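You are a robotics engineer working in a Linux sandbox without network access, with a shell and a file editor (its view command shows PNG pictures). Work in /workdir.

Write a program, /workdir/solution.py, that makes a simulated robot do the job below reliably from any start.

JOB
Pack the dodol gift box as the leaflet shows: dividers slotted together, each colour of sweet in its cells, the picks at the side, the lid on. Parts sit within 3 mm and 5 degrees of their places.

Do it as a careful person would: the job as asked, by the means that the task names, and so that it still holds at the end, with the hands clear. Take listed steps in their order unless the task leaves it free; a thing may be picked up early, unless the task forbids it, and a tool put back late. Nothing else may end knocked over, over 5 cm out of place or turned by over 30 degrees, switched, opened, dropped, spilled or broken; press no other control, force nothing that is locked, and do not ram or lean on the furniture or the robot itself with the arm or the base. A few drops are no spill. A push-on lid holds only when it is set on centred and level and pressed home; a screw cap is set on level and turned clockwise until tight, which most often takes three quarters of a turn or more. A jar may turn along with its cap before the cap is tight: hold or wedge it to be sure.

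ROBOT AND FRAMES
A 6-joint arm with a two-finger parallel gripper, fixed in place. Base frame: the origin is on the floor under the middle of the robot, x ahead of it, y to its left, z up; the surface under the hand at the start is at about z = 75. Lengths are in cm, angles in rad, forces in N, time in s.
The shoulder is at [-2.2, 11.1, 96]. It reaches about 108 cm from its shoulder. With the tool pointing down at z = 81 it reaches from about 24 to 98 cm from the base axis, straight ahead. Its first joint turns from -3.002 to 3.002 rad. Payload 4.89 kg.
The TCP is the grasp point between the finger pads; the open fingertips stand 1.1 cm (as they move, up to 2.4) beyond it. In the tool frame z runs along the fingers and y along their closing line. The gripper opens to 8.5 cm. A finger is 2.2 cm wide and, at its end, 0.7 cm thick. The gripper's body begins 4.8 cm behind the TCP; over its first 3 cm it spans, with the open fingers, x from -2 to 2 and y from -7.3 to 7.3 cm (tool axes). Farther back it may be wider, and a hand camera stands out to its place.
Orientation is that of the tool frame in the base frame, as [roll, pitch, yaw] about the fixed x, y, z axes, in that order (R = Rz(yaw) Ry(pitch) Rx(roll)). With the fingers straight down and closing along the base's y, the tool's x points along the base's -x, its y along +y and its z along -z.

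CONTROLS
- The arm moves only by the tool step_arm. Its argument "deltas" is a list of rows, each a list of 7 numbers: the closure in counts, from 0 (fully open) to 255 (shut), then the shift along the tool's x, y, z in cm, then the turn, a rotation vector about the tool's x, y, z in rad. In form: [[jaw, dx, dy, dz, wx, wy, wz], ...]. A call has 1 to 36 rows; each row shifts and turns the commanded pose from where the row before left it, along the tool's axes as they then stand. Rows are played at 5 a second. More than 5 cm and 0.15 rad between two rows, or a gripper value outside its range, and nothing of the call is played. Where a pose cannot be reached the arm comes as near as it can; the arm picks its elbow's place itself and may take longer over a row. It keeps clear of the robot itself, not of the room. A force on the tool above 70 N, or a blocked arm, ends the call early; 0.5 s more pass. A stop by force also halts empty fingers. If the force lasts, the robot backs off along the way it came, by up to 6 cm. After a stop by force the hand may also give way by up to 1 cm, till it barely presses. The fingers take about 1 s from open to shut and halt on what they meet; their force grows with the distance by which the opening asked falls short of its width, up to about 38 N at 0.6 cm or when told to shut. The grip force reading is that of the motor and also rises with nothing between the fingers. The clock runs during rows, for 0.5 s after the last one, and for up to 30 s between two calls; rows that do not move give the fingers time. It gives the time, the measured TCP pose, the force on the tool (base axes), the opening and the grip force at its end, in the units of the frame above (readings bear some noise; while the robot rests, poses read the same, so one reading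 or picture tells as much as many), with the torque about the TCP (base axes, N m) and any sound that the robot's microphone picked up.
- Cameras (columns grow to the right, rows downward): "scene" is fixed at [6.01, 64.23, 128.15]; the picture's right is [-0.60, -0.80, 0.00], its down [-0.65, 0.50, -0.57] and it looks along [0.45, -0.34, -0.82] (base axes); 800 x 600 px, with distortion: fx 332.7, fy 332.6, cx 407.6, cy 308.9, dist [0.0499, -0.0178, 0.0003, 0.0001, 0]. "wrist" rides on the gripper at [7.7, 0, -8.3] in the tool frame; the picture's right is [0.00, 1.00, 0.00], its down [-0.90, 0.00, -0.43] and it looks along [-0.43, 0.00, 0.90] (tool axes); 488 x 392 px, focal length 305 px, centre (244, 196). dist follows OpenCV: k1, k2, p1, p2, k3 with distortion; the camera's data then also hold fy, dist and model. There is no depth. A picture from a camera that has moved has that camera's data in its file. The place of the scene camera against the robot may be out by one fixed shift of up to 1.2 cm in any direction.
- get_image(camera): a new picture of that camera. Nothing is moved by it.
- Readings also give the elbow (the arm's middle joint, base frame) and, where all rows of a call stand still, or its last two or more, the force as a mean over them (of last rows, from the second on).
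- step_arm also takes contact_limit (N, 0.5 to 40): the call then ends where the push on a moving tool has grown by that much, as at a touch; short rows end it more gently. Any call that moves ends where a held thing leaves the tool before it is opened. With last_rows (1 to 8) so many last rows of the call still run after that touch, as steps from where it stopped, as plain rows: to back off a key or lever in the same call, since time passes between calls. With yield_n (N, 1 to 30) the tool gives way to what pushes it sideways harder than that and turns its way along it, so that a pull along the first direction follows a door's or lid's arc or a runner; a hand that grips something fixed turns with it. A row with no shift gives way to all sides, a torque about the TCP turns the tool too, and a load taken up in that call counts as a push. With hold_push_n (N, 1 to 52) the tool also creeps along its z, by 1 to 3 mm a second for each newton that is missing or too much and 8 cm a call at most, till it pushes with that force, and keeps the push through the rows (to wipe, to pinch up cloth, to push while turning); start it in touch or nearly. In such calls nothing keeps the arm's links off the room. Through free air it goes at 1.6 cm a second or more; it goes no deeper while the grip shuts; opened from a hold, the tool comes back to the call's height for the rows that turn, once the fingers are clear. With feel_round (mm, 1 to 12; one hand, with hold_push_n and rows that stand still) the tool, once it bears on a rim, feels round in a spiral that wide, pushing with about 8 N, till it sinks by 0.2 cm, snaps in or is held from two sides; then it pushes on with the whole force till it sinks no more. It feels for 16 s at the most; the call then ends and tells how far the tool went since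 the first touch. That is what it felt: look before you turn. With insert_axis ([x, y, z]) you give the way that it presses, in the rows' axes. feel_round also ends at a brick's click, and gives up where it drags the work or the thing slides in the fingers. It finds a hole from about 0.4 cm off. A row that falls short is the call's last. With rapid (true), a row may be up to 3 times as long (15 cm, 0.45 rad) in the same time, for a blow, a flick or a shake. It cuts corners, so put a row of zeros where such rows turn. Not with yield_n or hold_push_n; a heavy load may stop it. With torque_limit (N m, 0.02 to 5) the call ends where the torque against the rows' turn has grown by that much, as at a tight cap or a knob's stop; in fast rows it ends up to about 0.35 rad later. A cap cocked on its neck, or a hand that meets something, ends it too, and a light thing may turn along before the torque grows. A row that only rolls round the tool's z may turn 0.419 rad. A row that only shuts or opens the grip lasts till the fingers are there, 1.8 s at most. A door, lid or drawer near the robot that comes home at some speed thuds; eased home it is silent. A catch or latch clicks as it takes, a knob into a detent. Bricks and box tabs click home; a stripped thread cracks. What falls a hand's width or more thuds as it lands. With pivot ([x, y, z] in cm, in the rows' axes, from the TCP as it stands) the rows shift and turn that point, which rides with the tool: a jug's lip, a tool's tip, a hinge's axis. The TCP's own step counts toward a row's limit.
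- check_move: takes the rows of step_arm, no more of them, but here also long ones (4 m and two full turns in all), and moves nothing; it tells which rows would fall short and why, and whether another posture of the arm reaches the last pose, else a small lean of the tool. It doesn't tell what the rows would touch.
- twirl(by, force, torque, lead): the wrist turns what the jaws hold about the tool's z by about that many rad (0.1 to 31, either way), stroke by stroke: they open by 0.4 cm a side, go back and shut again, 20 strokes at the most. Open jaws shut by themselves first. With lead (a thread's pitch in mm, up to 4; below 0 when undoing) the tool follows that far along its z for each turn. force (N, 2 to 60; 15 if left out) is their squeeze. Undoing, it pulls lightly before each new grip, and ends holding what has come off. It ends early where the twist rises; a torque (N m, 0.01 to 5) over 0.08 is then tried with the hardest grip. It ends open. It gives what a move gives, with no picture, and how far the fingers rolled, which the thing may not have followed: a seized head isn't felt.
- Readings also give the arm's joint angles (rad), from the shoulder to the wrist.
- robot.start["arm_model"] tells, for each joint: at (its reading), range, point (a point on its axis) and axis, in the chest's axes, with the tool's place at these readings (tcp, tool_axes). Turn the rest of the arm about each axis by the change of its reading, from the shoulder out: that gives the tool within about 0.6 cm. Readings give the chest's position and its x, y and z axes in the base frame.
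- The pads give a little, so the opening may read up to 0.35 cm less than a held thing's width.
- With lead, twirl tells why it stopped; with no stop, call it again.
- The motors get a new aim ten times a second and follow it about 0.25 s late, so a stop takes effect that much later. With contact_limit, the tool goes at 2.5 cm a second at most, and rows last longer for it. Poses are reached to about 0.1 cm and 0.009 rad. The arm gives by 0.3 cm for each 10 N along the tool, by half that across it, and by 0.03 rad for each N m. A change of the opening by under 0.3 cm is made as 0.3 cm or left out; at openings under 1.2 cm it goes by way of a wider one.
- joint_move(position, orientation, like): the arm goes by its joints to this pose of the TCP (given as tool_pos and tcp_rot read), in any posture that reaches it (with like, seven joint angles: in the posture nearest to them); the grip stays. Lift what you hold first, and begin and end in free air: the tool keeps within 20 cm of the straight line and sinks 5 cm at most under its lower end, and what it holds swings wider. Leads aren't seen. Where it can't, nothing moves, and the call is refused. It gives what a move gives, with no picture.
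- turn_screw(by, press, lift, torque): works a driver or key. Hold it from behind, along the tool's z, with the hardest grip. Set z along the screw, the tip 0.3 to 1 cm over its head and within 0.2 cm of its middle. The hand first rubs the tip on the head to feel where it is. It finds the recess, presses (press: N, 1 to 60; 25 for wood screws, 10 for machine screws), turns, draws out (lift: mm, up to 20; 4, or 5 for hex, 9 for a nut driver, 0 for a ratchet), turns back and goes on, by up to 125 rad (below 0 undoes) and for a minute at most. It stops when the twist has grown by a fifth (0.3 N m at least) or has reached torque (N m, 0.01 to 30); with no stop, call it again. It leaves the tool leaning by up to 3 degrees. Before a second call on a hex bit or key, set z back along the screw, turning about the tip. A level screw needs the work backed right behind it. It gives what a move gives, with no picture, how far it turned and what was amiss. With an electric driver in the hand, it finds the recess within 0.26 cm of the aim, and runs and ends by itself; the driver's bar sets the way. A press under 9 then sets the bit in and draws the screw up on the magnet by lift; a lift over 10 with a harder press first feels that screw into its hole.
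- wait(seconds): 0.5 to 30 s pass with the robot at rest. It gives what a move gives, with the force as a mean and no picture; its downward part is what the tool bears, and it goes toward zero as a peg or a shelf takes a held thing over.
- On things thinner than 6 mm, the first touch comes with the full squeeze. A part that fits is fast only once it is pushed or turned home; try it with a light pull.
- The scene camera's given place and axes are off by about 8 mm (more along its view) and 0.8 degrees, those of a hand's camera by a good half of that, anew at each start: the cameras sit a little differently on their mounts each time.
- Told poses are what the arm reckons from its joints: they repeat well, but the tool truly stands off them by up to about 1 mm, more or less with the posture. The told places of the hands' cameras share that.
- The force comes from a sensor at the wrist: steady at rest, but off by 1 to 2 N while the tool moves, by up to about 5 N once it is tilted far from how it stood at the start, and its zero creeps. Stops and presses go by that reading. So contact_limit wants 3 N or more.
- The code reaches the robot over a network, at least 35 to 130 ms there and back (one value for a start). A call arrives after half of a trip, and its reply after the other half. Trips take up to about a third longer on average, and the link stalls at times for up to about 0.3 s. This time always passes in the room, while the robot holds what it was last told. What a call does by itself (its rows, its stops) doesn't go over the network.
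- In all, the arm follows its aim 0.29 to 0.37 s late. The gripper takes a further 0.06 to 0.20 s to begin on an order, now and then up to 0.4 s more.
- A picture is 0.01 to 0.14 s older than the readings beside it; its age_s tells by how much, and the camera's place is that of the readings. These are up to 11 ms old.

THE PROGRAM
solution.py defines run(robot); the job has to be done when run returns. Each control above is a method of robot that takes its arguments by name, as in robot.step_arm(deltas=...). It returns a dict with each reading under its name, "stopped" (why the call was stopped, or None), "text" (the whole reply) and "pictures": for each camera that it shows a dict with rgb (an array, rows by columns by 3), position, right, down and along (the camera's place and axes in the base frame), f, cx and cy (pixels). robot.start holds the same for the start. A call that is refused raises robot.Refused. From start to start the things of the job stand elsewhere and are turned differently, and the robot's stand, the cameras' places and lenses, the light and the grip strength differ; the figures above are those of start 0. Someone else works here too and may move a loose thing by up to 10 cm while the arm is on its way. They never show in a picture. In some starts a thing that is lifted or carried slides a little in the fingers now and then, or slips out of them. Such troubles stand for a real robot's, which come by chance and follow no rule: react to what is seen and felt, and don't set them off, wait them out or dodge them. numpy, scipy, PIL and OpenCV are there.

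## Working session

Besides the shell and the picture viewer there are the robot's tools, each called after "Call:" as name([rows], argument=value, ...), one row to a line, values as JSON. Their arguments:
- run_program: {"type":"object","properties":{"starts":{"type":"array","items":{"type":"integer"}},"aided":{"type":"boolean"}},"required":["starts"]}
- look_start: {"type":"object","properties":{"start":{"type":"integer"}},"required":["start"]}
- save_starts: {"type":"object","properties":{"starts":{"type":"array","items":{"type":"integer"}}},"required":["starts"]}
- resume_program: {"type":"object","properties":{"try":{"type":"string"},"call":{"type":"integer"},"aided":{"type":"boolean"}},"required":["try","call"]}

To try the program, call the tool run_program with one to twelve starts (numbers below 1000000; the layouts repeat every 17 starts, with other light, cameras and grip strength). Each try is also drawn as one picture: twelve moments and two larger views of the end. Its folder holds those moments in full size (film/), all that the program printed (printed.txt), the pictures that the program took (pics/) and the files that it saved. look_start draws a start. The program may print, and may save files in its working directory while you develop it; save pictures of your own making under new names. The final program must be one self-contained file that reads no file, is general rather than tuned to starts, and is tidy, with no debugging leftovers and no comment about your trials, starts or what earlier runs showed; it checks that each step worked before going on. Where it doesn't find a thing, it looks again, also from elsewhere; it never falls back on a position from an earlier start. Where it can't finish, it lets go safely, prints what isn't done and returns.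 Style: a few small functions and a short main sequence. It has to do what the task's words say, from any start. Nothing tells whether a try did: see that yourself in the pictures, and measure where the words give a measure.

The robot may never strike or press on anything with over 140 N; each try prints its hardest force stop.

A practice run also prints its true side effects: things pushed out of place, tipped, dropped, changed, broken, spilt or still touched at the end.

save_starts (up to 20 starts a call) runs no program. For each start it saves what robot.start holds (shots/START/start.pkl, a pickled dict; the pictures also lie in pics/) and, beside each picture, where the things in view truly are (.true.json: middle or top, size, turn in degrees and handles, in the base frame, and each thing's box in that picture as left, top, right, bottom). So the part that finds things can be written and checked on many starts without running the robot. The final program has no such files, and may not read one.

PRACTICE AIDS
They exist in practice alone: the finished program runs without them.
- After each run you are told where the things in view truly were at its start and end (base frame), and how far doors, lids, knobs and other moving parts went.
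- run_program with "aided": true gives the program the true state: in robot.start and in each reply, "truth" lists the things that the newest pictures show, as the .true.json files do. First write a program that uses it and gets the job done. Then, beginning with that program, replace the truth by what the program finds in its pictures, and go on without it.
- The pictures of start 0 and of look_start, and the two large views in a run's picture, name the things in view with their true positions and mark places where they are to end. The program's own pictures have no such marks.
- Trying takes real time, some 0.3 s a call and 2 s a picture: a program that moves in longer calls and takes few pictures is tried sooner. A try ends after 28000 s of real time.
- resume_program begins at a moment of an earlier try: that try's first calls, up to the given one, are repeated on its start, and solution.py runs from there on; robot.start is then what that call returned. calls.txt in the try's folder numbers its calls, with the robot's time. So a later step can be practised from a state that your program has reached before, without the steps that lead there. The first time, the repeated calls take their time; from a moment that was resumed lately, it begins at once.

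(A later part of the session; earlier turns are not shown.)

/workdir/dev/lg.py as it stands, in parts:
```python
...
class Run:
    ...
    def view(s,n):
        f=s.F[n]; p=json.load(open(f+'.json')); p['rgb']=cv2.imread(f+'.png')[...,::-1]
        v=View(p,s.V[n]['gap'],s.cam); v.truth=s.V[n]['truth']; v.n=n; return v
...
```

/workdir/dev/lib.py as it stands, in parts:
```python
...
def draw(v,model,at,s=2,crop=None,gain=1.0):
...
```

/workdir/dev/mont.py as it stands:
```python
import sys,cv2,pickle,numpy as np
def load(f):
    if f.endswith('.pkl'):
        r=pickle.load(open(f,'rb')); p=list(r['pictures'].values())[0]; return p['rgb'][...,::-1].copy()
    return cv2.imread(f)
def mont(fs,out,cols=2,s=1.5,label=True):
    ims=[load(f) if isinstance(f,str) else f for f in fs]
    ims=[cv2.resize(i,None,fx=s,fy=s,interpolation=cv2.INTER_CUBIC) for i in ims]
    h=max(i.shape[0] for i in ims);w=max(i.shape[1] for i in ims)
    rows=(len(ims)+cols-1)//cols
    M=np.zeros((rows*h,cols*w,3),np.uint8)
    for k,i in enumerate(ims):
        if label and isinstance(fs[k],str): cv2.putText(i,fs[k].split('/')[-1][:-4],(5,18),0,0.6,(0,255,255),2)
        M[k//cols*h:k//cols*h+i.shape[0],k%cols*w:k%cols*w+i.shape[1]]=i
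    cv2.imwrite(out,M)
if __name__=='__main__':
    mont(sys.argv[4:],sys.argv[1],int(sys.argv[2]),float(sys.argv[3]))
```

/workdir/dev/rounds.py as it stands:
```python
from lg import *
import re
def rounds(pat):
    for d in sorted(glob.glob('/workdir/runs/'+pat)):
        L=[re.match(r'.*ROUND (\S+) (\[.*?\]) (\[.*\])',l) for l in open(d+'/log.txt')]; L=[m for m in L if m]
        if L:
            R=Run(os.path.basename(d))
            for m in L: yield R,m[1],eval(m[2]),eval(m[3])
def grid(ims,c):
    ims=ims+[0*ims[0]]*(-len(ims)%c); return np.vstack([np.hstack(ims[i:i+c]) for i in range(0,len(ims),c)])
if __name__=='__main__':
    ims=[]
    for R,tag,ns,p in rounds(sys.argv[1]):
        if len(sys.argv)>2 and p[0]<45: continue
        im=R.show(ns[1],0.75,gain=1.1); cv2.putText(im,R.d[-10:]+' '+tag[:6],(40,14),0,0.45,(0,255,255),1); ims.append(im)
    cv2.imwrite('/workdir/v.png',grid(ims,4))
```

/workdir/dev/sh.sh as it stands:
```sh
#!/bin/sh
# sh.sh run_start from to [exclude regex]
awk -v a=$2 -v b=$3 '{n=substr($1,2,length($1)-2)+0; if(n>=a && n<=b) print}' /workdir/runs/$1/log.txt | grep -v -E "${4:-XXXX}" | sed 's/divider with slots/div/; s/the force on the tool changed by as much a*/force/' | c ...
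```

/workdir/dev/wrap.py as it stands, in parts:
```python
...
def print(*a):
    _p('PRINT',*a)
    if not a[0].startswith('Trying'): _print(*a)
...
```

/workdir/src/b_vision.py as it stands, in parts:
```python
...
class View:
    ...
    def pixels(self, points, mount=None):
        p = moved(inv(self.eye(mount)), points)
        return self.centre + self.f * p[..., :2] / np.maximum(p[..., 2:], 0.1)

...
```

View /workdir/runs/039_start119/film.png

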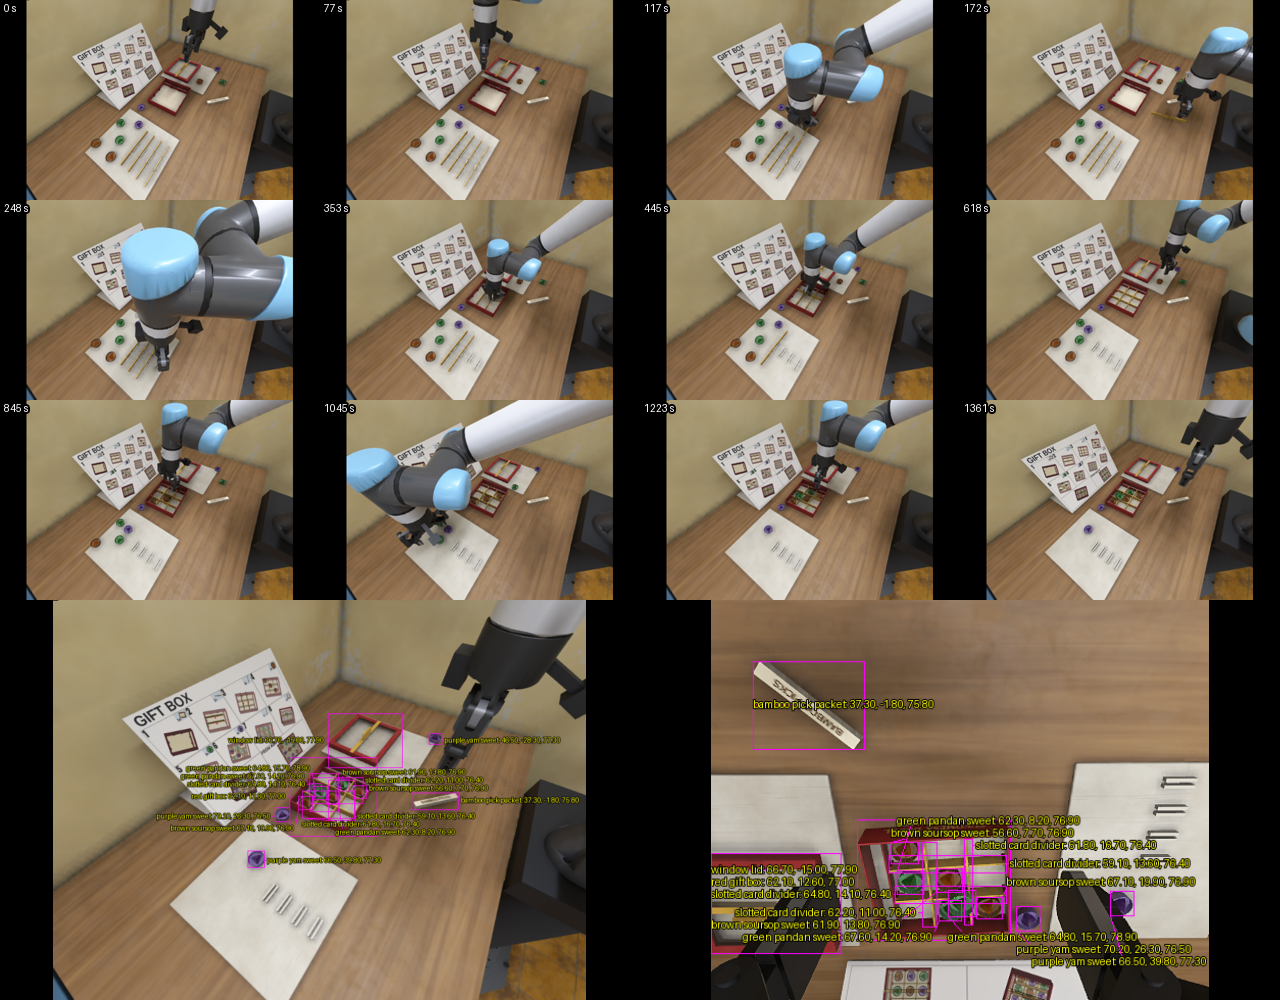

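```bash
cd /workdir; cat dev/lg.py dev/t21.py dev/lib.py; cat dev/verdict.py; ls runs | tr '\n' ' ' | cut -c1-3000; df -h /workdir | tail -1
```

```text
from lib import *
import json
KINDS={'box':BOX,'lid':LID,'packet':PACKET,'up':SLOTS_UP,'down':SLOTS_DOWN,'top':TOP_EDGE,**SWEETS}
class Run:
    def __init__(s,d):
        s.d=glob.glob(f'/workdir/runs/{d}')[0]; L=pickle.load(open(s.d+'/log.pkl','rb')); s.V={v['n']:v for v in L['views']}; s.ev=L['ev']
        fs=sorted(glob.glob(s.d+'/pics/*_wrist.png'),key=lambda f:int(os.path.basename(f).split('_')[0]))[1:]; s.F={n:f[:-4] for n,f in zip(s.V,fs)}
        if len(fs)!=len(s.V): print('pics',len(fs),len(s.V))
        s.cam=Camera(); s.cam.mount,s.cam.gain=L['views'][-1]['mount'],L['views'][-1]['gain']
    def view(s,n):
        f=s.F[n]; p=json.load(open(f+'.json')); p['rgb']=cv2.imread(f+'.png')[...,::-1]
        v=View(p,s.V[n]['gap'],s.cam); v.truth=s.V[n]['truth']; v.n=n; return v
    def fits(s,n,by=None): return [e for e in s.ev if e['n']==n and (by is None or e['by']==by)]
    def show(s,n,sc=1,crop=None,gain=1.0,by=None):
        v=s.view(n); im=draw(v,None,None,sc,gain=gain); at=None
        for e in s.fits(n,by):
            at=e['at']
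            for u in outline(KINDS[e['name']].model,at,v)[1]: cv2.circle(im,tuple(np.round((u+.5)*sc-.5).astype(int).tolist()),1 if sc>1.5 else 0,(255,255,0),-1)
        if crop: im=im[int(crop[1]*sc):int(crop[3]*sc),int(crop[0]*sc):int(crop[2]*sc)].copy()
        cv2.putText(im,str(n),(3,14),0,0.5,(0,255,255),1); return im
from rounds import *
R=Run(sys.argv[1]); n=int(sys.argv[2]); es=[e for e in R.ev if e['n']==n and e['by']=='examine']
ims=[]
for k in es[0]['views']:
    v=R.view(k); im=draw(v,None,None,2)
    for e,c in zip(es,[(255,255,0),(0,255,0),(255,0,255),(0,0,255)]):
        for u in outline(KINDS[e['name']].model,e['at'],v)[1]: cv2.circle(im,tuple(np.round((u+.5)*2-.5).astype(int).tolist()),1,c,-1)
    c=np.round(v.pixels(moved(es[0]['at'],np.array([[0,0,1.]])))[0]*2).astype(int); w=int(sys.argv[3]) if len(sys.argv)>3 else 250
    im=cv2.copyMakeBorder(im,w,w,w,w,0)[c[1]:c[1]+2*w,c[0]:c[0]+2*w]; ims.append(im)
cv2.imwrite('/workdir/v.png',np.hstack(ims))
import sys,glob,pickle,time,os
for f in sorted(glob.glob('/workdir/src/[a-z]_*.py')): exec(compile(open(f).read(),f,'exec'))
sys.path.insert(0,'/workdir/dev')
from mont import mont
NOM=np.eye(4); NOM[:3,:3]=np.array([[0,1,0],[-0.9023,0,-0.4311],[-0.4311,0,0.9023]]).T; NOM[:3,3]=[7.7,0,-8.3]
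def tool_of(r):
    m=pose(*r['tool_pos']); m[:3,:3]=Rotation.from_euler('xyz',r['tcp_rot']).as_matrix(); return m@pose(ry=np.pi)
_Camera=Camera
def Camera(): return _Camera(inv(NOM)@FLIP)
def view(f,cam,gap=None):
    r=pickle.load(open(f,'rb')); v=View(r['pictures']['wrist'],r['arm']['finger_gap'] if 'arm' in r else gap,cam)
    v.truth=r.get('truth'); v.name=f; return v
def tpose(t):
    h=t['size'][2]/2
    return pose(*t['centre'],0,0,np.radians(t['yaw']))@pose(z=-h)
def truths(views):
    T=[]
    for v in views:
        for t in v.truth or []:
            if not any(q['name']==t['name'] and norm(np.subtract(q['centre'],t['centre']))<1 for q in T): T.append(t)
    return T
def draw(v,model,at,s=2,crop=None,gain=1.0):
    im=cv2.resize(np.clip(v.raw*v.camera.gain*gain,0,255).astype(np.uint8)[...,::-1].copy(),None,fx=s,fy=s,interpolation=cv2.INTER_CUBIC)
    if model is not None:
        pts,uv,n,c=outline(model,at,v)
        for u in uv: cv2.circle(im,tuple(np.round((u+.5)*s-.5).astype(int).tolist()),1,(255,255,0),-1)
    if crop:
        c=np.round(v.pixels(moved(at,np.array([[0,0,1.5]])))[0]*s).astype(int); k=int(crop*s)
        im=cv2.copyMakeBorder(im,k,k,k,k,0); c=np.clip(c,0,[488*s,392*s]); im=im[c[1]:c[1]+2*k,c[0]:c[0]+2*k]
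    return im
DIRS=[d for d in sorted(glob.glob('/workdir/runs/00[89]_*')) if not d.endswith('32')]
np.set_printoptions(suppress=True,linewidth=160,precision=3)
"""verdict.py 'RUN_*'  (aided runs)   |   verdict.py - < pasted reply"""
import sys,re,glob,pickle,os,numpy as np
CELLS={'brown':((-1,1),(0,0),(1,-1)),'green':((0,1),(1,0),(-1,-1)),'purple':((1,1),(-1,0),(0,-1))}; P=5.715
SEATS=[('slotted',-1.25,s*P/2,76.4,0,180,0) for s in(1,-1)]+[('slotted',-1.25+s*P/2,0,76.4,90,180,180) for s in(1,-1)]+[(c,-1.25+i*P,j*P,76.9,0,120,0) for c,L in CELLS.items() for i,j in L]+[('bamboo',8.575,0,76.2,90,180,0),('window',0,0,79.5,0,180,0)]
def judge(T):
    B=[t for t in T if t['name'].startswith('red gift')]
    if not B: return 'no truth'
    b=B[0]; a=np.radians(b['yaw']); R=np.array([[np.cos(a),np.sin(a)],[-np.sin(a),np.cos(a)]]); bad=[]; wd=wy=0
    for k,(n,x,y,z,yaw,per,tilt) in enumerate(SEATS):
        C=[(np.hypot(*(R@np.subtract(t['centre'][:2],b['centre'][:2])-(x,y))),t['centre'][2]-z,(t['yaw']-b['yaw']-yaw+per/2)%per-per/2,t.get('tilt',tilt)) for t in T if t['name'].startswith(n)]
        c=min(C,key=lambda c:c[0]+abs(c[2])/30) if C else None
        if c is None or c[0]>3: bad.append(f'#{k}?'); continue
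        wd=max(wd,c[0]); wy=max(wy,abs(c[2]))
        if c[0]>.29 or abs(c[1])>.25 or abs(c[2])>4.5 or abs(c[3]-tilt)>4: bad.append(f'#{k}(d{c[0]:.2f} z{c[1]:.1f} y{c[2]:.0f} t{c[3]})')
    return f'worst {wd:.2f} cm {wy:.0f} deg '+(' '.join(bad) or 'OK')
if __name__=='__main__':
    for d in sorted(glob.glob('/workdir/runs/'+sys.argv[1])):
        if not os.path.exists(d+'/log.pkl'): print(os.path.basename(d),'no log'); continue
        L=pickle.load(open(d+'/log.pkl','rb')); T=[]
        for v in L['views'][::-1][:3]:
            for t in v['truth'] or []:
                if not any(q['name']==t['name'] and np.linalg.norm(np.subtract(q['centre'],t['centre']))<.8 and abs(q['yaw']-t['yaw'])<20 for q in T): T.append(t)
        print(os.path.basename(d),judge(T),'|',open(d+'/printed.txt').read().strip().split('\n')[-1][:60])
002_start4 003_start0 004_start0 005_start0 006_start0 007_start0 008_start1 008_start4 008_start5 008_start8 009_start19 009_start20 009_start23 009_start24 009_start26 009_start27 009_start28 009_start29 009_start30 009_start31 009_start32 009_start33 010_start32 010_start49 011_start0 012_start1 012_start2 012_start3 012_start4 012_start5 012_start6 012_start7 012_start8 013_start1 013_start2 013_start3 013_start5 013_start6 013_start7 014_start1 014_start2 014_start3 014_start5 014_start6 014_start7 015_start1 015_start10 015_start13 015_start3 015_start5 015_start7 015_start8 015_start9 016_start3 016_start7 016_start9 017_start10 017_start13 018_start0 018_start1 018_start2 018_start4 018_start7 018_start8 019_start10 019_start11 019_start4 019_start7 020_start10 021_start10 021_start7 022_start10 022_start7 023_start0 023_start1 023_start2 023_start5 023_start6 023_start9 024_start0 025_start0 026_start12 026_start13 026_start14 026_start15 026_start16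 026_start3 026_start6 026_start8 027_start13 027_start15 028_start13 029_start13 030_start13 031_start9 032_start9 033_start100 033_start101 033_start102 033_start103 033_start104 033_start105 033_start106 033_start107 033_start108 034_start100 035_start100 036_start105 036_start109 036_start110 036_start111 036_start112 036_start113 036_start114 036_start115 036_start116 037_start105 037_start109 037_start113 037_start116 038_start112 038_start115 039_start119 039_start122 039_start127 039_start132 039_start133 039_start134 
/dev/vda        252G  6.7G   75G   9% /
```

```bash
cd /workdir/dev; rm -f ../v.png; cat > t45.py <<'E'
from lg import *
R=Run('039_start119'); ims=[]
for n in (603,606,609,660,663,666):
    v=R.view(n); im=draw(v,None,None,2); c=np.round(v.pixels(np.array([[64.8,15.7,78.9]]))[0]*2).astype(int); w=190
    ims.append(cv2.copyMakeBorder(im,w,w,w,w,0)[c[1]:c[1]+2*w,c[0]:c[0]+2*w])
cv2.imwrite('/workdir/v.png',np.vstack([np.hstack(ims[:3]),np.hstack(ims[3:])]))
print([t for t in v.truth if 'green' in t['name']])
E
OMP_NUM_THREADS=1 python3 t45.py; cd ..; python3 dev/verdict.py '039_*'; python3 dev/sum.py '039_*' | cut -c1-1500
```

```text
[{'name': 'green pandan sweet', 'centre': [64.8, 15.7, 78.9], 'size': [3.8, 3.8, 3.0], 'yaw': 149.0, 'tilt': 0, 'foot_top_z': [77.4, 80.3]}, {'name': 'green pandan sweet', 'centre': [67.6, 14.2, 76.9], 'size': [3.8, 3.8, 3.0], 'yaw': -86.0, 'tilt': 0, 'foot_top_z': [75.4, 78.3]}, {'name': 'green pandan sweet', 'centre': [62.3, 8.2, 76.9], 'size': [3.8, 3.8, 3.0], 'yaw': 149.0, 'tilt': 0, 'foot_top_z': [75.4, 78.3]}]
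039_start119 worst 0.22 cm 2 deg #9? #10? #11? #12? #13? #14? | Not done: green sweet, purple sweet, purple sweet, purple sw
039_start122 worst 0.20 cm 3 deg OK | The box is packed.
039_start127 worst 0.14 cm 2 deg OK | The box is packed.
039_start132 worst 0.18 cm 3 deg #13(d0.16 z0.0 y0 t90) | The box is packed.
039_start133 worst 0.14 cm 3 deg OK | The box is packed.
039_start134 worst 0.16 cm 2 deg OK | The box is packed.
039_start119 42 rounds: #0[20] INJECT 0.27 !work_on:stop | #0[44] FACES/t1 stand_aside | #0[68] SLIP !place:divider did not go in | #0[98] low0.72 | #1[108] INJECT 0.80 !work_on:stop | #1[132] low0.71 | #3[219] INJECT 0.02 !work_on:stop | #4[324] slide | #5[349] INJECT 0.00 !work_on:stop | #5[410] slide | #6[436] INJECT 0.00 !work_on:stop | #7[505] SLIP INJECT 0.73 !work_on:stop | #8[576] INJECT 0.78 !work_on:stop | #8[599] survey | #8[657] slide | #9[685] FORCE !examine:stop | #9[692] FORCE !examine:stop | #9[699] FORCE !examine:stop | #9[706] FORCE !examine:stop | #9[713] FORCE !examine:stop | #9[720] FORCE !examine:stop | #9[727] FORCE !examine:stop | #9[734] FORCE !examine:stop | #9[741] FORCE !examine:stop | #9[748] FORCE !examine:stop | #9[755] FORCE !examine:stop | #9[762] FORCE !examine:stop | #9[769] FORCE !examine:stop | #9[776] FORCE !examine:stop | #9[783] FORCE !examine:stop | #9[790] FORCE !examine:stop NOT DONE
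039_start122 44 rounds: #0[20] INJECT 0.00 !work_on:stop | #1[87] INJECT 0.00 !work_on:stop | #3[198] INJECT 0.28 !work_on:stop | #4[266] INJECT 0.00 !work_on:stop | #4[333] slide | #6[412] CUP/t5 stand_aside | #6[490] slide | #8[568] INJECT 0.39 !work_on:stop | #9[636] INJECT 0.93 !work_on:stop | #9[660] low0.20 CUP/t9 stand_aside | #9[685] CUP/t12 stand_aside | #10[753] INJECT 1.00 !work_on:stop | #10[778] slide | #13[893] low0.01 | #3[902] survey EDGES/t4 lay_on_corner | #3[957] FACES/t49 stand_aside | #11[1027] slide | #5[1107] slide | #14[1134] INJECT 0.00 !work_on:stop
039_start127 39 rounds: #0[20] !place:divider did not go in stand_aside | #0[58] INJECT 0.72 !work_on:stop | #5[310] CUP/t8 stand_aside | #5[339] INJECT 0.11 !work_on:stop | #6[406] CUP/t13 stand_aside | #6[437] INJECT 0.84 !work_on:stop | #6[461] !pick:fingers met something | #6[481] CUP/t1 stand_aside | #6[546] slide | #7[573] INJECT 1.00 !work_on:stop | #7[596] slide | #8[624] SLIP !place:stop | #9[686] INJECT 0.84 !work_on:stop | #10[796] slide | #11[825] INJECT 1.00 !work_on:stop | #11[848] slide | #9[927] slide | #14[1012] INJECT 0.00 !work_on:stop
039_start132 46 rounds: #3[149] INJECT 0.40 !work_on:stop | #3[180] FACES/t8 !pick:fingers missed the divider | #4[280] slide | #5[306] INJECT 1.00 !work_on:stop | #5[329] slide | #7[400] INJECT 0.61 !work_on:stop | #7[423] CUP/t26 stand_aside | #8[535] slide | #9[564] !pick:fingers missed the green sweet | #9[582] INJECT 0.96 !work_on:stop | #9[607] low0.28 CUP/t16 stand_aside | #9[635] CUP/t34 stand_aside | #10[701] INJECT 0.88 !work_on:stop | #10[725] CUP/t5 stand_aside | #12[831] INJECT 1.00 !work_on:stop | #12[854] slide | #13[880] low0.02 | #3[889] survey EDGES/t0 lay_on_corner | #3[953] FACES/t50 stand_aside | #5[1021] slide | #13[1048] INJECT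 1.00 !work_on:stop | #13[1073] slide | #13[1089] slide | #11[1124] slide
039_start133 45 rounds: #1[63] INJECT 1.00 !work_on:stop | #4[185] INJECT 0.86 !work_on:stop | #4[246] slide | #5[273] CUP/t10 stand_aside | #5[303] INJECT 0.74 !work_on:stop | #6[413] slide | #7[438] INJECT 0.86 !work_on:stop | #7[461] CUP/t3 FORCE !pick:fingers met something | #7[482] slide | #7[499] CUP/t4 FORCE !pick:fingers met something | #7[520] CUP/t6 FORCE !pick:fingers met something | #7[541] CUP/t21 FORCE stand_aside | #9[660] INJECT 0.45 !work_on:stop | #9[683] CUP/t36 stand_aside | #10[753] INJECT 1.00 !work_on:stop | #10[776] slide | #11[802] SLIP !place:stop | #4[915] slide | #4[940] slide | #5[965] slide | #14[1053] INJECT 0.82 !work_on:stop
039_start134 38 rounds: #3[149] INJECT 0.97 !work_on:stop | #3[173] low0.01 | #5[260] !pick:fingers missed the brown sweet | #5[279] INJECT 1.00 !work_on:stop | #5[303] slide | #6[329] INJECT 0.40 !work_on:stop | #6[353] CUP/t12 stand_aside | #7[416] INJECT 0.09 !work_on:stop | #9[515] CUP/t6 stand_aside | #9[540] INJECT 0.78 !work_on:stop | #9[565] CUP/t29 stand_aside | #9[631] slide | #10[661] CUP/t15 stand_aside | #10[695] INJECT 1.00 !work_on:stop | #10[719] slide | #11[745] INJECT 0.10 !work_on:stop | #11[768] CUP/t17 stand_aside | #11[792] CUP/t32 stand_aside | #14[951] INJECT 0.14 !work_on:stop | #14[975] SLIP !pick:stop
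```

View /workdir/v.png

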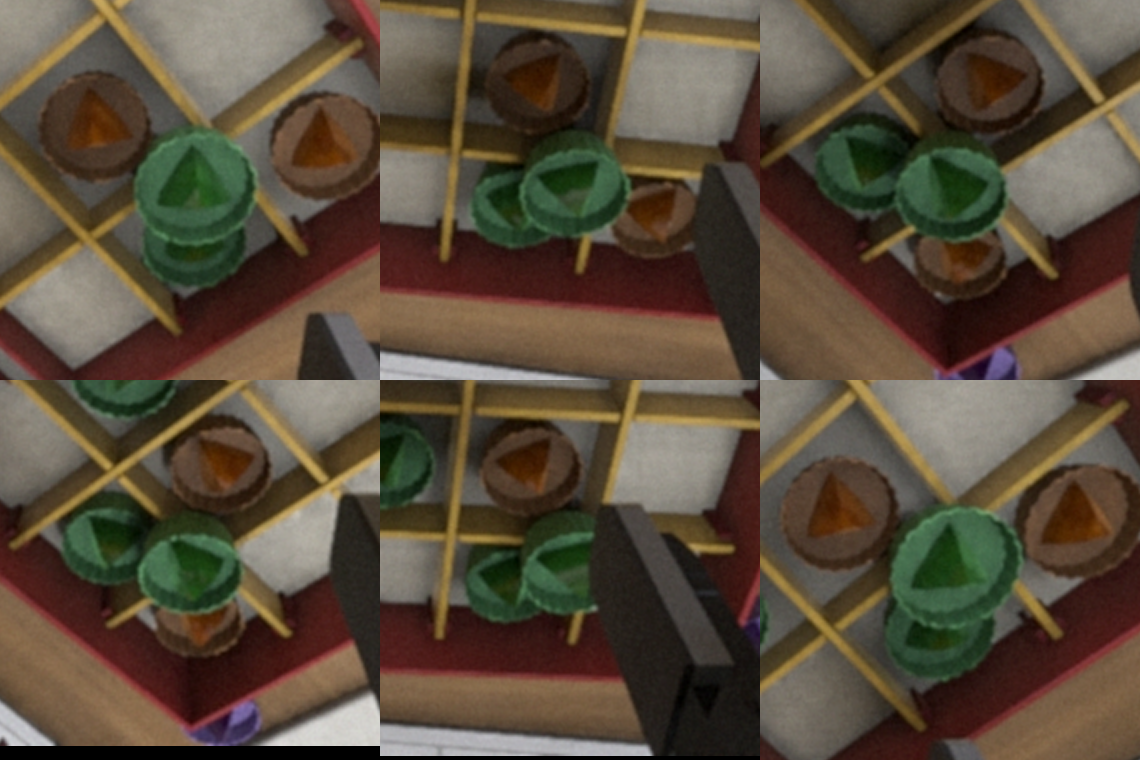

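```bash
cd /workdir; sh dev/sh.sh 039_start122 150 275 | cut -c1-260; echo ......; sh dev/sh.sh 039_start122 890 960 | cut -c1-420
```

```text
[154]   fit track_box box [148, 151, 154] 0.84 moved (-0.18 0.22 0.00 | 0.0 0.0 0.2)
[154] error up #1 0.11 sure 0.81 (-0.01 -0.03 -0.01 | 0.0 0.5 0.0)<true 0.00 -0.06 z76.4 turn 0 t0>
[154] work_on ======= #2 down t 319.2
[163] examine down lead 65.2,38.7,2.6 y89 t178 0.82 [157, 160, 163]: 65.3,38.7,0.7 y89 t2 0.82 <err 0.26 0.02 -0.15 y-90 t180>; 69.5,38.7,0.2 y90 t4 0.60 <err 0.43 0.00 -0.65 y-90 
[164] choose_grip usual hand 65.2,37.9,3.9 y89 t2 open 2.00 held (0.80 -0.00 -3.27 | -0.0 -0.0 -180.0) room 1.67
[166]   fit pick down [157, 160, 163, 166] 0.78 moved (-0.00 0.07 0.16 | 0.3 0.0 0.0)
[166]   fit pick down [166] 0.82 moved (0.03 0.01 0.00 | 0.0 0.0 -0.0)
[170] grip 0.00 gap 0.29 38.8N
[172]   fit in_hand down [172] 0.93 moved (-0.22 -0.14 0.00 | 0.0 0.0 -0.4)
[172] pick held (1.07 0.06 -3.28 | -0.1 0.4 179.2)
[172] place 
[175]   fit in_hand down [175] 0.94 moved (0.03 -0.01 0.00 | 0.0 0.0 0.0)
[175]   fit track_box box [175] 0.86 moved (-0.00 -0.05 0.00 | 0.0 0.0 0.0)
[179]   fit in_hand down [179] 0.93 moved (-0.02 -0.00 -0.00 | 0.0 0.0 -0.0)
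[179]   fit track_box box [179] 0.77 moved (0.01 0.07 0.00 | 0.0 0.0 -0.1)
[184] rock_down z 4.23 F [-0.5, -0.7, -2.0]
[185]   STOP stopped in row 3: force t 398.6 [75.24, 4.61, 78.71] F [0.3, -1.4, 0.1] T [0.15, 0.05, 0.01] gap 0.29
[198]   fit track_box box [192, 195, 198] 0.88 moved (-0.35 0.16 0.00 | 0.0 0.0 0.2)
[198] error down #2 0.39 sure 0.81 (-0.08 -0.07 -0.02 | -0.0 -0.6 -0.2)<true -0.07 0.01 z76.4 turn 0 t180>
[198] work_on ======= #3 down t 413.0
[207] examine down lead 69.4,38.7,0.6 y89 t2 0.82 [201, 204, 207]: 69.4,38.7,0.6 y89 t2 0.82 <err 0.28 0.01 -0.16 y-90 t180>
[208] choose_grip usual hand 69.3,37.9,3.9 y89 t2 open 2.00 held (0.80 -0.00 -3.27 | -0.0 -0.0 -180.0) room 4.86
[210]   fit pick down [201, 204, 207, 210] 0.79 moved (0.01 0.08 0.18 | 0.6 -0.1 0.0)
[210]   fit pick down [210] 0.89 moved (0.04 0.01 0.00 | -0.0 -0.0 0.0)
[214] grip 0.00 gap 0.33 39.4N
[216]   fit in_hand down [216] 0.94 moved (-0.15 -0.19 0.00 | 0.0 -0.0 -0.7)
[216] pick held (0.92 0.09 -3.22 | 0.0 0.5 179.5)
[219] INJECT 0.28
[219] MISHAP in work_on a move was stopped
[219] PRINT Trying again: a move was stopped.
[219] recover 
[222] work_on ======= #3 down t 448.2
[232] examine down lead 73.9,26.3,5.6 y-92 t1 0.00 [226, 229, 232]: 73.1,29.4,0.8 y88 t1 0.85 <err 0.24 0.03 -0.04 y-91 t180>
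[233] choose_grip usual hand 73.0,28.7,4.0 y88 t1 open 2.00 held (0.80 -0.00 -3.27 | -0.0 -0.0 -180.0) room 2.20
[235]   fit pick down [226, 229, 232, 235] 0.84 moved (0.00 0.03 0.09 | 0.1 0.0 -0.0)
[235]   fit pick down [235] 0.87 moved (0.02 0.01 0.00 | -0.0 -0.0 0.0)
[239] grip 0.00 gap 0.29 38.8N
[241]   fit in_hand down [241] 0.94 moved (-0.14 -0.15 0.00 | 0.0 -0.0 -0.6)
[241] pick held (0.91 0.14 -3.30 | 0.2 -0.1 179.7)
[241] place 
[243]   fit in_hand down [243] 0.95 moved (-0.01 0.01 0.00 | -0.0 0.0 -0.1)
[243]   fit track_box box [243] 0.85 moved (0.02 -0.09 0.00 | 0.0 0.0 -0.1)
[247]   fit in_hand down [247] 0.97 moved (-0.02 0.01 0.00 | 0.0 0.0 -0.1)
[247]   fit track_box box [247] 0.65 moved (-0.02 0.02 0.00 | 0.0 0.0 0.0)
[248] feel short 0.26 z 5.93 F [0.2, 0.5, -1.1]
[252] rock_down z 4.35 F [0.3, 0.4, -1.6]
[253]   STOP stopped in row 3: force t 526.9 [81.29, 4.31, 78.74] F [-0.1, 0.1, -0.3] T [-0.04, -0.01, 0.02] gap 0.29
[253] feel short 0.26 z 3.74 F [-0.1, 0.1, -0.3]
[266]   fit track_box box [260, 263, 266] 0.87 moved (-0.36 0.24 0.00 | 0.0 0.0 -0.0)
[266] error down #3 0.33 sure 0.79 (0.09 -0.04 -0.04 | 0.0 0.1 0.1)<true 0.03 -0.11 z76.4 turn 0 t180>
[266] work_on ======= #4 brown t 540.8
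[275] examine brown lead 61.0,-12.3,0.8 y70 t1 0.60 [269, 272, 275]: 61.0,-12.3,0.7 y70 t2 0.59 <err 0.11 0.06 -0.05 y-169 t0>
......
[893]   fit track_box box [887, 890, 893] 0.75 moved (0.00 -0.01 0.00 | 0.0 0.0 0.1)
[893] error purple #12 0.44 sure 0.56 (-0.07 0.17 0.03 | 3.1 0.1 1.9)<true -0.15 0.14 z76.9 turn 3 t0>
[893] work_on ======= #13 packet t 1538.6
[902]   fit track_box box [896, 899, 902] 0.87 moved (-0.08 -0.00 0.00 | 0.0 0.0 -0.0)
[902] error up #0 0.12 sure 0.86 (-0.01 -0.03 0.05 | -0.0 0.1 -0.1)<true -0.00 -0.04 z76.4 turn -1 t0>
[902] error up #1 0.08 sure 0.87 (-0.03 -0.01 -0.03 | 0.0 0.4 -0.1)<true -0.10 -0.02 z76.4 turn -1 t0>
[902] error down #2 0.13 sure 0.87 (-0.04 0.01 0.06 | -0.0 0.2 0.1)<true -0.13 0.11 z76.4 turn 0 t180>
[902]   LOW 0.01 (-0.00 -0.01 -0.01 | -0.0 0.0 -0.0)
[902] error brown #4 0.54 sure 0.62 (-0.16 -0.05 0.06 | 0.1 3.7 1.6)<true -0.14 0.01 z76.9 turn 1 t0>
[902] error brown #5 0.55 sure 0.63 (0.06 -0.09 -0.01 | -1.7 -0.7 2.7)<true -0.05 -0.08 z76.9 turn 3 t0>
[902] error brown #6 0.26 sure 0.58 (-0.05 0.04 -0.09 | -0.5 -0.2 0.8)<true -0.16 0.04 z76.9 turn 0 t0>
[902] error green #7 0.62 sure 0.58 (0.06 0.13 0.02 | 0.2 0.8 -3.1)<true 0.05 0.11 z76.9 turn -2 t0>
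[902] error green #8 0.62 sure 0.54 (-0.01 0.05 -0.11 | -1.8 0.3 3.1)<true -0.06 0.02 z76.9 turn 3 t0>
[902] error green #9 0.28 sure 0.60 (-0.05 0.03 -0.00 | 1.6 1.1 1.2)<true -0.14 0.04 z76.9 turn 2 t0>
[902] error purple #10 0.40 sure 0.52 (-0.06 -0.03 0.02 | -0.1 -2.3 -0.3)<true -0.17 -0.09 z76.9 turn 1 t0>
[902] error purple #11 0.77 sure 0.59 (-0.09 0.13 0.07 | 4.6 2.7 -2.2)<true -0.14 0.02 z76.9 turn -2 t0>
[902] error purple #12 0.55 sure 0.55 (-0.09 0.18 -0.01 | 3.5 0.9 2.8)<true -0.15 0.14 z76.9 turn 3 t0>
[902] work_on ======= #3 down t 1547.7
[911]   fit track_box box [905, 908, 911] 0.85 moved (0.02 -0.03 0.00 | 0.0 0.0 0.0)
[911] examine down lead 81.7,5.0,0.4 y-90 t0 0.00 [905, 908, 911]: 
[920]   fit look_round up [914, 917, 920] 0.41 moved (0.46 0.18 0.12 | -11.2 -0.5 0.4)
[920] examine down lead 75.8,-23.6,1.4 y88 t32 0.41 [914, 917, 920]: 
[932] survey lid 75,-21 0.93; packet 50,-7 0.93; packet 94,-1 0.65; packet 75,-13 0.64; brown 67,33 0.40; purple 85,5 0.00; down 76,-20 0.85; down 56,-7 0.75; down 55,-6 0.74; down
[941]   fit look_round packet [935, 938, 941] 0.90 moved (-0.73 -0.62 -1.22 | -0.5 1.3 -0.1)
[941] examine down lead 55.9,-6.6,0.6 y96 t46 0.62 [935, 938, 941]: 55.8,-6.6,1.2 y96 t100 0.81 <err 0.15 0.02 0.09 y-83 t89>
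[942] choose_grip EDGES hand 56.7,-6.3,3.2 y-84 t4 open 2.75 held (0.00 -1.00 -2.26 | 0.0 -127.3 -127.3) room 1.79
[947]   STOP stopped in row 3: force t 1642.7 [56.73, -6.35, 78.09] F [0.7, 0.4, -2.3] T [-0.1, 0.11, 0.01] gap 2.79
[947] feel short 0.54 z 3.09 F [0.7, 0.4, -2.3]
[948] grip 1.70 gap 2.0 16.8N
[949] pick held (-0.03 -0.97 -2.13 | 0.1 127.1 127.3)
[949] lay_on_corner 
[954]   STOP stopped in row 10: force t 1664.1 [83.71, 0.21, 81.39] F [0.8, 0.1, -2.0] T [-0.04, 0.13, 0.01] gap 2.0
[954] feel short 0.26 z 6.39 F [0.8, 0.1, -2.0]
[957] lay at 84.4,-0.5,4.3 y-135 t90
[957] work_on ======= #3 down t 1667.8
```

```bash
cd /workdir; sh dev/sh.sh 039_start132 140 245 | cut -c1-260
```

```text
[149]   fit track_box box [143, 146, 149] 0.87 moved (-0.11 -0.12 0.00 | 0.0 0.0 -0.2)
[149] error down #2 0.13 sure 0.90 (-0.03 -0.02 0.06 | 0.0 -0.0 0.1)<true -0.03 -0.00 z76.4 turn 0 t180>
[149] work_on ======= #3 down t 339.9
[158] examine down lead 59.5,43.5,0.8 y90 t1 0.90 [152, 155, 158]: 59.5,43.5,0.8 y90 t1 0.90 <err -0.12 -0.11 0.04 y-90 t180>
[159] choose_grip usual hand 59.4,42.7,4.1 y90 t1 open 2.00 held (0.80 0.00 -3.27 | 0.0 0.0 0.0) room 0.22
[161]   fit pick down [152, 155, 158, 161] 0.90 moved (0.00 -0.01 -0.04 | 0.4 -0.0 0.0)
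[161]   fit pick down [161] 0.91 moved (-0.01 -0.00 0.00 | 0.0 0.0 0.0)
[172] grip 0.00 gap 0.27 19.2N
[174]   fit in_hand down [174] 0.87 moved (0.14 -0.03 0.00 | 0.0 0.0 0.3)
[174] pick held (0.96 -0.02 -3.32 | -0.1 0.1 0.2)
[177] INJECT 0.40
[177] MISHAP in work_on a move was stopped
[177] PRINT Trying again: a move was stopped.
[177] recover 
[180] work_on ======= #3 down t 387.4
[190]   fit track_box box [184, 187, 190] 0.92 moved (-0.01 -0.07 0.00 | 0.0 0.0 0.1)
[190] examine down lead 56.9,29.8,5.6 y87 t0 0.00 [184, 187, 190]: 57.3,32.8,0.8 y88 t1 0.89 <err -0.11 -0.09 0.04 y-92 t180>; 57.1,27.1,0.8 y88 t1 0.62 <err -0.34 -5.79 0.03 y-92 
[191] choose_grip FACES hand 56.8,21.8,4.0 y88 t8 open 3.46 held (4.80 0.00 -3.92 | 0.0 8.3 0.0) room 0.63
[196] grip 0.00 gap 0.0 19.3N
[196] MISHAP in pick the fingers missed the divider
[196] PRINT Trying again: the fingers missed the divider.
[196] recover 
[199] work_on ======= #3 down t 421.8
[209]   fit track_box box [203, 206, 209] 0.90 moved (-0.01 -0.01 0.00 | 0.0 0.0 -0.1)
[209] examine down lead 57.1,27.1,0.8 y88 t1 0.00 [203, 206, 209]: 57.3,32.8,0.8 y88 t1 0.88 <err -0.10 -0.09 0.01 y-92 t180>
[210] choose_grip usual hand 57.2,32.0,4.1 y88 t1 open 2.00 held (0.80 0.00 -3.27 | 0.0 0.0 0.0) room 3.55
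[212]   fit pick down [203, 206, 209, 212] 0.85 moved (-0.00 0.01 0.01 | 0.3 -0.1 0.0)
[212]   fit pick down [212] 0.81 moved (0.02 -0.00 0.00 | -0.0 0.0 0.0)
[216] grip 0.00 gap 0.27 19.3N
[218]   fit in_hand down [218] 0.90 moved (0.13 -0.01 0.00 | 0.0 -0.0 0.0)
[218] pick held (1.05 -0.05 -3.30 | -0.2 0.2 0.2)
[218] place 
[220]   fit in_hand down [220] 0.92 moved (-0.13 -0.01 0.00 | -0.0 0.0 -0.0)
[220]   fit track_box box [220] 0.81 moved (0.08 0.09 0.00 | 0.0 0.0 -0.1)
[224]   fit in_hand down [224] 0.92 moved (0.04 0.01 0.00 | 0.0 0.0 0.0)
[224]   fit track_box box [224] 0.69 moved (0.01 -0.02 0.00 | 0.0 0.0 -0.1)
[229] rock_down z 4.31 F [-0.5, -0.3, 0.2]
[230]   STOP stopped in row 3: force t 498.0 [54.35, 15.06, 78.7] F [0.2, 0.5, 1.4] T [-0.12, 0.03, 0.02] gap 0.27
[243]   fit track_box box [237, 240, 243] 0.85 moved (-0.01 -0.10 0.00 | 0.0 0.0 -0.5)
[243] error down #3 0.31 sure 0.90 (-0.03 0.09 0.10 | 0.0 0.1 -0.0)<true -0.00 0.02 z76.4 turn 0 t180>
[243] work_on ======= #4 brown t 512.1
```

```bash
cd /workdir; sh dev/sh.sh 039_start122 655 712 | cut -c1-330; echo ......; sh dev/sh.sh 039_start132 603 660 | cut -c1-330
```

```text
[657] INJECT 0.93
[657] MISHAP in work_on a move was stopped
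[657] PRINT Trying again: a move was stopped.
[657] recover 
[660] work_on ======= #9 green t 1144.3
[670]   fit look_round purple [664, 667, 670] 0.60 moved (1.02 -2.08 -1.08 | -8.6 -1.0 -20.0)
[670]   fit track_box box [664, 667, 670] 0.73 moved (0.12 -0.09 0.00 | 0.0 0.0 0.0)
[670] examine green lead 84.7,10.4,5.4 y178 t0 0.00 [664, 667, 670]: 84.0,10.4,2.9 y-10 t143 0.65 <err 0.13 0.07 0.02 y46 t141>
[670]   LOW 0.20 (-0.05 -0.01 0.13 | -6.5 -10.9 53.9)
[671] choose_grip CUP hand 83.1,9.8,4.1 y91 t9 open 5.14 held (0.53 -0.00 -1.19 | 87.9 -114.5 -32.6) room 0.09
[677] grip 3.10 gap 4.07 35.7N
[678] pick held (0.61 0.04 -1.24 | 88.4 -114.0 -33.0)
[678] stand_aside 
[682]   STOP stopped in row 5: force t 1194.9 [57.47, 9.08, 79.58] F [2.6, 0.3, -0.2] T [0.0, 0.09, -0.24] gap 4.05
[682] feel short 2.06 z 4.58 F [2.6, 0.3, -0.2]
[685] lay at 57.5,8.3,3.5 y12 t77
[685] work_on ======= #9 green t 1198.4
[695] examine green lead 57.5,8.3,3.5 y12 t77 0.00 [689, 692, 695]: 57.8,8.2,1.9 y44 t74 0.46 <err 0.01 0.08 0.29 y-13 t76>
[696] choose_grip CUP hand 57.9,7.2,3.4 y94 t12 open 4.77 held (0.70 0.00 -1.72 | 8.0 -60.9 -13.5) room 3.28
[701] grip 3.10 gap 4.11 36.4N
[702] pick held (0.62 -0.02 -1.72 | 8.4 -60.7 -13.6)
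[702] stand_aside 
[706]   STOP stopped in row 10: force t 1246.4 [57.45, 5.09, 77.1] F [2.4, -0.4, 1.5] T [0.16, 0.11, -0.21] gap 4.05
[706] feel short 0.92 z 2.10 F [2.4, -0.4, 1.5]
[709] lay at 57.6,3.9,0.7 y80 t0
[709] work_on ======= #9 green t 1250.1
......
[605] INJECT 0.96
[605] MISHAP in work_on a move was stopped
[605] PRINT Trying again: a move was stopped.
[605] recover 
[607] work_on ======= #9 green t 1120.0
[617]   fit track_box box [611, 614, 617] 0.81 moved (0.04 0.01 0.00 | 0.0 0.0 0.0)
[617] examine green lead 50.9,10.6,5.6 y-7 t0 0.00 [611, 614, 617]: 51.4,11.2,2.6 y6 t137 0.58 <err -0.07 0.68 -1.11 y-141 t46>
[617]   LOW 0.28 (-0.63 0.61 0.50 | 26.0 16.1 65.8)
[618] choose_grip CUP hand 52.4,12.1,3.3 y-95 t16 open 5.14 held (0.74 0.00 -0.74 | -85.5 -97.4 46.7) room -0.05
[625] grip 3.10 gap 3.99 18.7N
[626] pick held (0.76 -0.02 -0.82 | -85.2 -97.6 46.7)
[626] stand_aside 
[632]   STOP stopped in row 4: force t 1181.5 [40.0, 15.45, 79.76] F [1.5, 0.9, 2.8] T [0.27, 0.18, -0.21] gap 3.99
[632] feel short 2.47 z 4.76 F [1.5, 0.9, 2.8]
[635] lay at 40.2,15.1,3.7 y-162 t61
[635] work_on ======= #9 green t 1185.2
[645] examine green lead 40.2,15.1,3.7 y-162 t61 0.00 [639, 642, 645]: 41.0,14.7,2.5 y73 t141 0.71 <err -0.12 -0.06 0.06 y-33 t141>
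[646] choose_grip CUP hand 40.3,15.7,3.1 y-46 t34 open 5.20 held (0.65 -0.00 -1.10 | -56.0 -97.0 40.4) room 2.82
[651] grip 3.10 gap 3.8 18.2N
[652] pick held (0.69 0.06 -1.15 | -56.0 -97.0 40.5)
[652] stand_aside 
[658]   STOP stopped in row 11: force t 1239.3 [36.05, 15.4, 77.39] F [1.0, 0.1, 2.6] T [0.24, 0.09, -0.06] gap 3.8
[658] feel short 0.27 z 2.39 F [1.0, 0.1, 2.6]
```

```bash
cd /workdir; sh dev/sh.sh 039_start133 458 600 | cut -c1-300; grep -n "find_box\|track_box box" runs/039_start133/log.txt | awk '{print $0}' | python3 -c "
import sys,re
for l in sys.stdin:
    m=re.search(r'moved \((\S+) (\S+)',l)
    if not m or abs(float(m[1]))+abs(float(m[2]))>.45: print(l.strip())"
```

```text
[459] INJECT 0.86
[459] MISHAP in work_on a move was stopped
[459] PRINT Trying again: a move was stopped.
[459] recover 
[461] work_on ======= #7 green t 867.5
[471]   fit track_box box [465, 468, 471] 0.86 moved (0.06 -0.01 0.00 | 0.0 0.0 0.0)
[471] examine green lead 60.1,12.7,5.5 y-172 t0 0.00 [465, 468, 471]: 56.3,11.8,0.3 y70 t1 0.78 <err -0.13 -0.01 -0.06 y-50 t0>
[472] choose_grip CUP hand 56.4,11.7,3.0 y-35 t3 open 3.89 held (-0.10 0.00 -2.63 | -0.5 -0.4 105.0) room -0.11
[477]   STOP stopped in row 9: force t 890.8 [56.43, 11.85, 79.49] F [-0.3, -2.1, 1.9] T [0.29, -0.06, 0.02] gap 3.96
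[477] feel short 1.53 z 4.49 F [-0.3, -2.1, 1.9]
[478]   STOP stopped in row 4: it sank and bears again, or is held from t t 905.1 [56.39, 11.9, 78.81] F [-0.2, -2.5, 1.2] T [0.4, -0.04, 0.03] gap 3.89
[479] MISHAP in pick the fingers met something
[479] PRINT Trying again: the fingers met something.
[479] recover 
[482] work_on ======= #7 green t 925.8
[492]   fit track_box box [486, 489, 492] 0.86 moved (1.82 1.29 0.00 | 0.0 0.0 -0.9)
[492] examine green lead 56.3,11.8,0.3 y70 t1 0.00 [486, 489, 492]: 55.3,10.8,0.4 y79 t1 0.77 <err -0.10 -0.03 -0.04 y-42 t0>
[492] slide 
[499] work_on ======= #7 green t 953.9
[509]   fit track_box box [503, 506, 509] 0.82 moved (0.01 0.01 0.00 | 0.0 0.0 -0.0)
[509] examine green lead 55.3,10.8,0.4 y79 t0 0.00 [503, 506, 509]: 54.8,10.3,0.4 y72 t0 0.75 <err -0.19 -0.01 -0.00 y-48 t0>
[510] choose_grip CUP hand 54.6,10.2,3.3 y57 t4 open 3.91 held (0.28 0.00 -2.89 | -0.3 -2.0 15.0) room -0.03
[516]   STOP stopped in row 9: force t 983.9 [54.63, 10.28, 79.74] F [0.3, -2.6, 1.1] T [0.42, 0.05, 0.03] gap 3.92
[516] feel short 1.45 z 4.74 F [0.3, -2.6, 1.1]
[517]   STOP stopped in row 4: it sank and bears again, or is held from t t 988.5 [54.65, 9.98, 79.15] F [0.2, -2.2, 1.0] T [0.34, 0.03, 0.03] gap 3.92
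[518] MISHAP in pick the fingers met something
[518] PRINT Trying again: the fingers met something.
[518] recover 
[520] work_on ======= #7 green t 1008.5
[530]   fit track_box box [524, 527, 530] 0.83 moved (0.33 0.25 0.00 | 0.0 0.0 0.5)
[530] examine green lead 54.8,10.3,0.4 y72 t0 0.00 [524, 527, 530]: 54.6,9.9,0.4 y74 t1 0.75 <err -0.17 0.01 -0.03 y-47 t0>
[531] choose_grip CUP hand 54.5,10.0,3.3 y-31 t6 open 4.11 held (-0.18 -0.00 -2.91 | 5.6 4.3 104.9) room -0.15
[536]   STOP stopped in row 9: force t 1031.8 [54.42, 10.11, 79.74] F [-0.2, -2.3, 2.0] T [0.36, 0.03, 0.05] gap 4.12
[536] feel short 1.47 z 4.74 F [-0.2, -2.3, 2.0]
[537]   STOP stopped in row 4: it sank and bears again, or is held from t t 1037.5 [54.35, 10.01, 79.09] F [0.1, -2.4, 2.4] T [0.38, 0.05, 0.03] gap 4.08
[538] MISHAP in pick the fingers met something
[538] PRINT Trying again: the fingers met something.
[538] recover 
[541] work_on ======= #7 green t 1058.5
[551]   fit track_box box [545, 548, 551] 0.81 moved (0.68 -0.15 0.00 | 0.0 0.0 1.7)
[551] examine green lead 54.6,9.9,0.4 y74 t1 0.00 [545, 548, 551]: 54.1,9.7,0.3 y-46 t0 0.74 <err -0.09 0.05 -0.08 y-46 t0>
[552] choose_grip CUP hand 54.0,9.9,3.1 y59 t21 open 4.01 held (0.89 0.00 -2.62 | 19.1 -14.7 -103.7) room -0.09
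[558]   STOP stopped in row 10: force t 1084.2 [54.19, 10.28, 79.27] F [-0.1, -2.7, 2.0] T [0.43, -0.1, -0.01] gap 3.96
[558] feel short 1.26 z 4.27 F [-0.1, -2.7, 2.0]
[560]   STOP stopped in row 4: it sank and bears again, or is held from t t 1106.7 [53.28, 8.78, 78.69] F [-0.5, -2.5, 0.8] T [0.36, -0.07, 0.06] gap 3.96
[561] grip 3.10 gap 3.76 22.2N
[562] pick held (2.42 -0.02 -2.71 | 19.7 -15.5 -100.9)
[562] stand_aside 
[567]   STOP stopped in row 11: force t 1128.6 [35.94, 16.44, 78.47] F [-0.6, -2.6, 1.8] T [0.31, -0.09, -0.11] gap 3.76
[567] feel short 0.26 z 3.47 F [-0.6, -2.6, 1.8]
[570] lay at 36.4,15.3,0.0 y-168 t0
[570] work_on ======= #7 green t 1132.3
[580] examine green lead 36.4,15.3,0.0 y-168 t0 0.00 [574, 577, 580]: 35.6,17.0,-0.0 y71 t0 0.84 <err -0.13 -0.04 -0.01 y-168 t0>
[581] choose_grip usual hand 35.6,17.0,3.1 y41 t0 open 4.70 held (0.00 -0.00 -3.12 | 0.0 0.0 -90.0) room 4.79
[583]   fit pick green [574, 577, 580, 583] 0.84 moved (-0.00 0.01 -0.01 | 0.1 -0.2 0.4)
[583]   fit pick green [583] 0.84 moved (-0.01 0.01 0.00 | 0.0 -0.0 0.0)
[587] grip 3.30 gap 3.76 13.8N
[589]   fit in_hand green [589] 0.71 moved (0.01 -0.00 0.05 | 0.1 -1.2 -0.1)
[589] pick held (-0.01 -0.03 -3.17 | -1.1 -1.3 -90.3)
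[589] place 
[592]   fit in_hand green [592] 0.62 moved (-0.00 0.00 0.02 | 0.5 0.7 -0.7)
[592]   fit track_box box [592] 0.94 moved (1.20 1.43 0.00 | 0.0 0.0 -2.7)
[595]   fit in_hand green [595] 0.60 moved (-0.01 -0.01 0.01 | 0.3 0.3 0.1)
[595]   fit track_box box [595] 0.83 moved (0.03 -0.00 0.00 | 0.0 0.0 -0.1)
[598]   fit in_hand green [598] 0.61 moved (-0.00 0.00 -0.00 | -0.1 0.1 -0.1)
[598]   fit track_box box [598] 0.87 moved (-0.02 0.03 0.00 | 0.0 0.0 0.0)
200:[492]   fit track_box box [486, 489, 492] 0.86 moved (1.82 1.29 0.00 | 0.0 0.0 -0.9)
214:[530]   fit track_box box [524, 527, 530] 0.83 moved (0.33 0.25 0.00 | 0.0 0.0 0.5)
224:[551]   fit track_box box [545, 548, 551] 0.81 moved (0.68 -0.15 0.00 | 0.0 0.0 1.7)
246:[592]   fit track_box box [592] 0.94 moved (1.20 1.43 0.00 | 0.0 0.0 -2.7)
```

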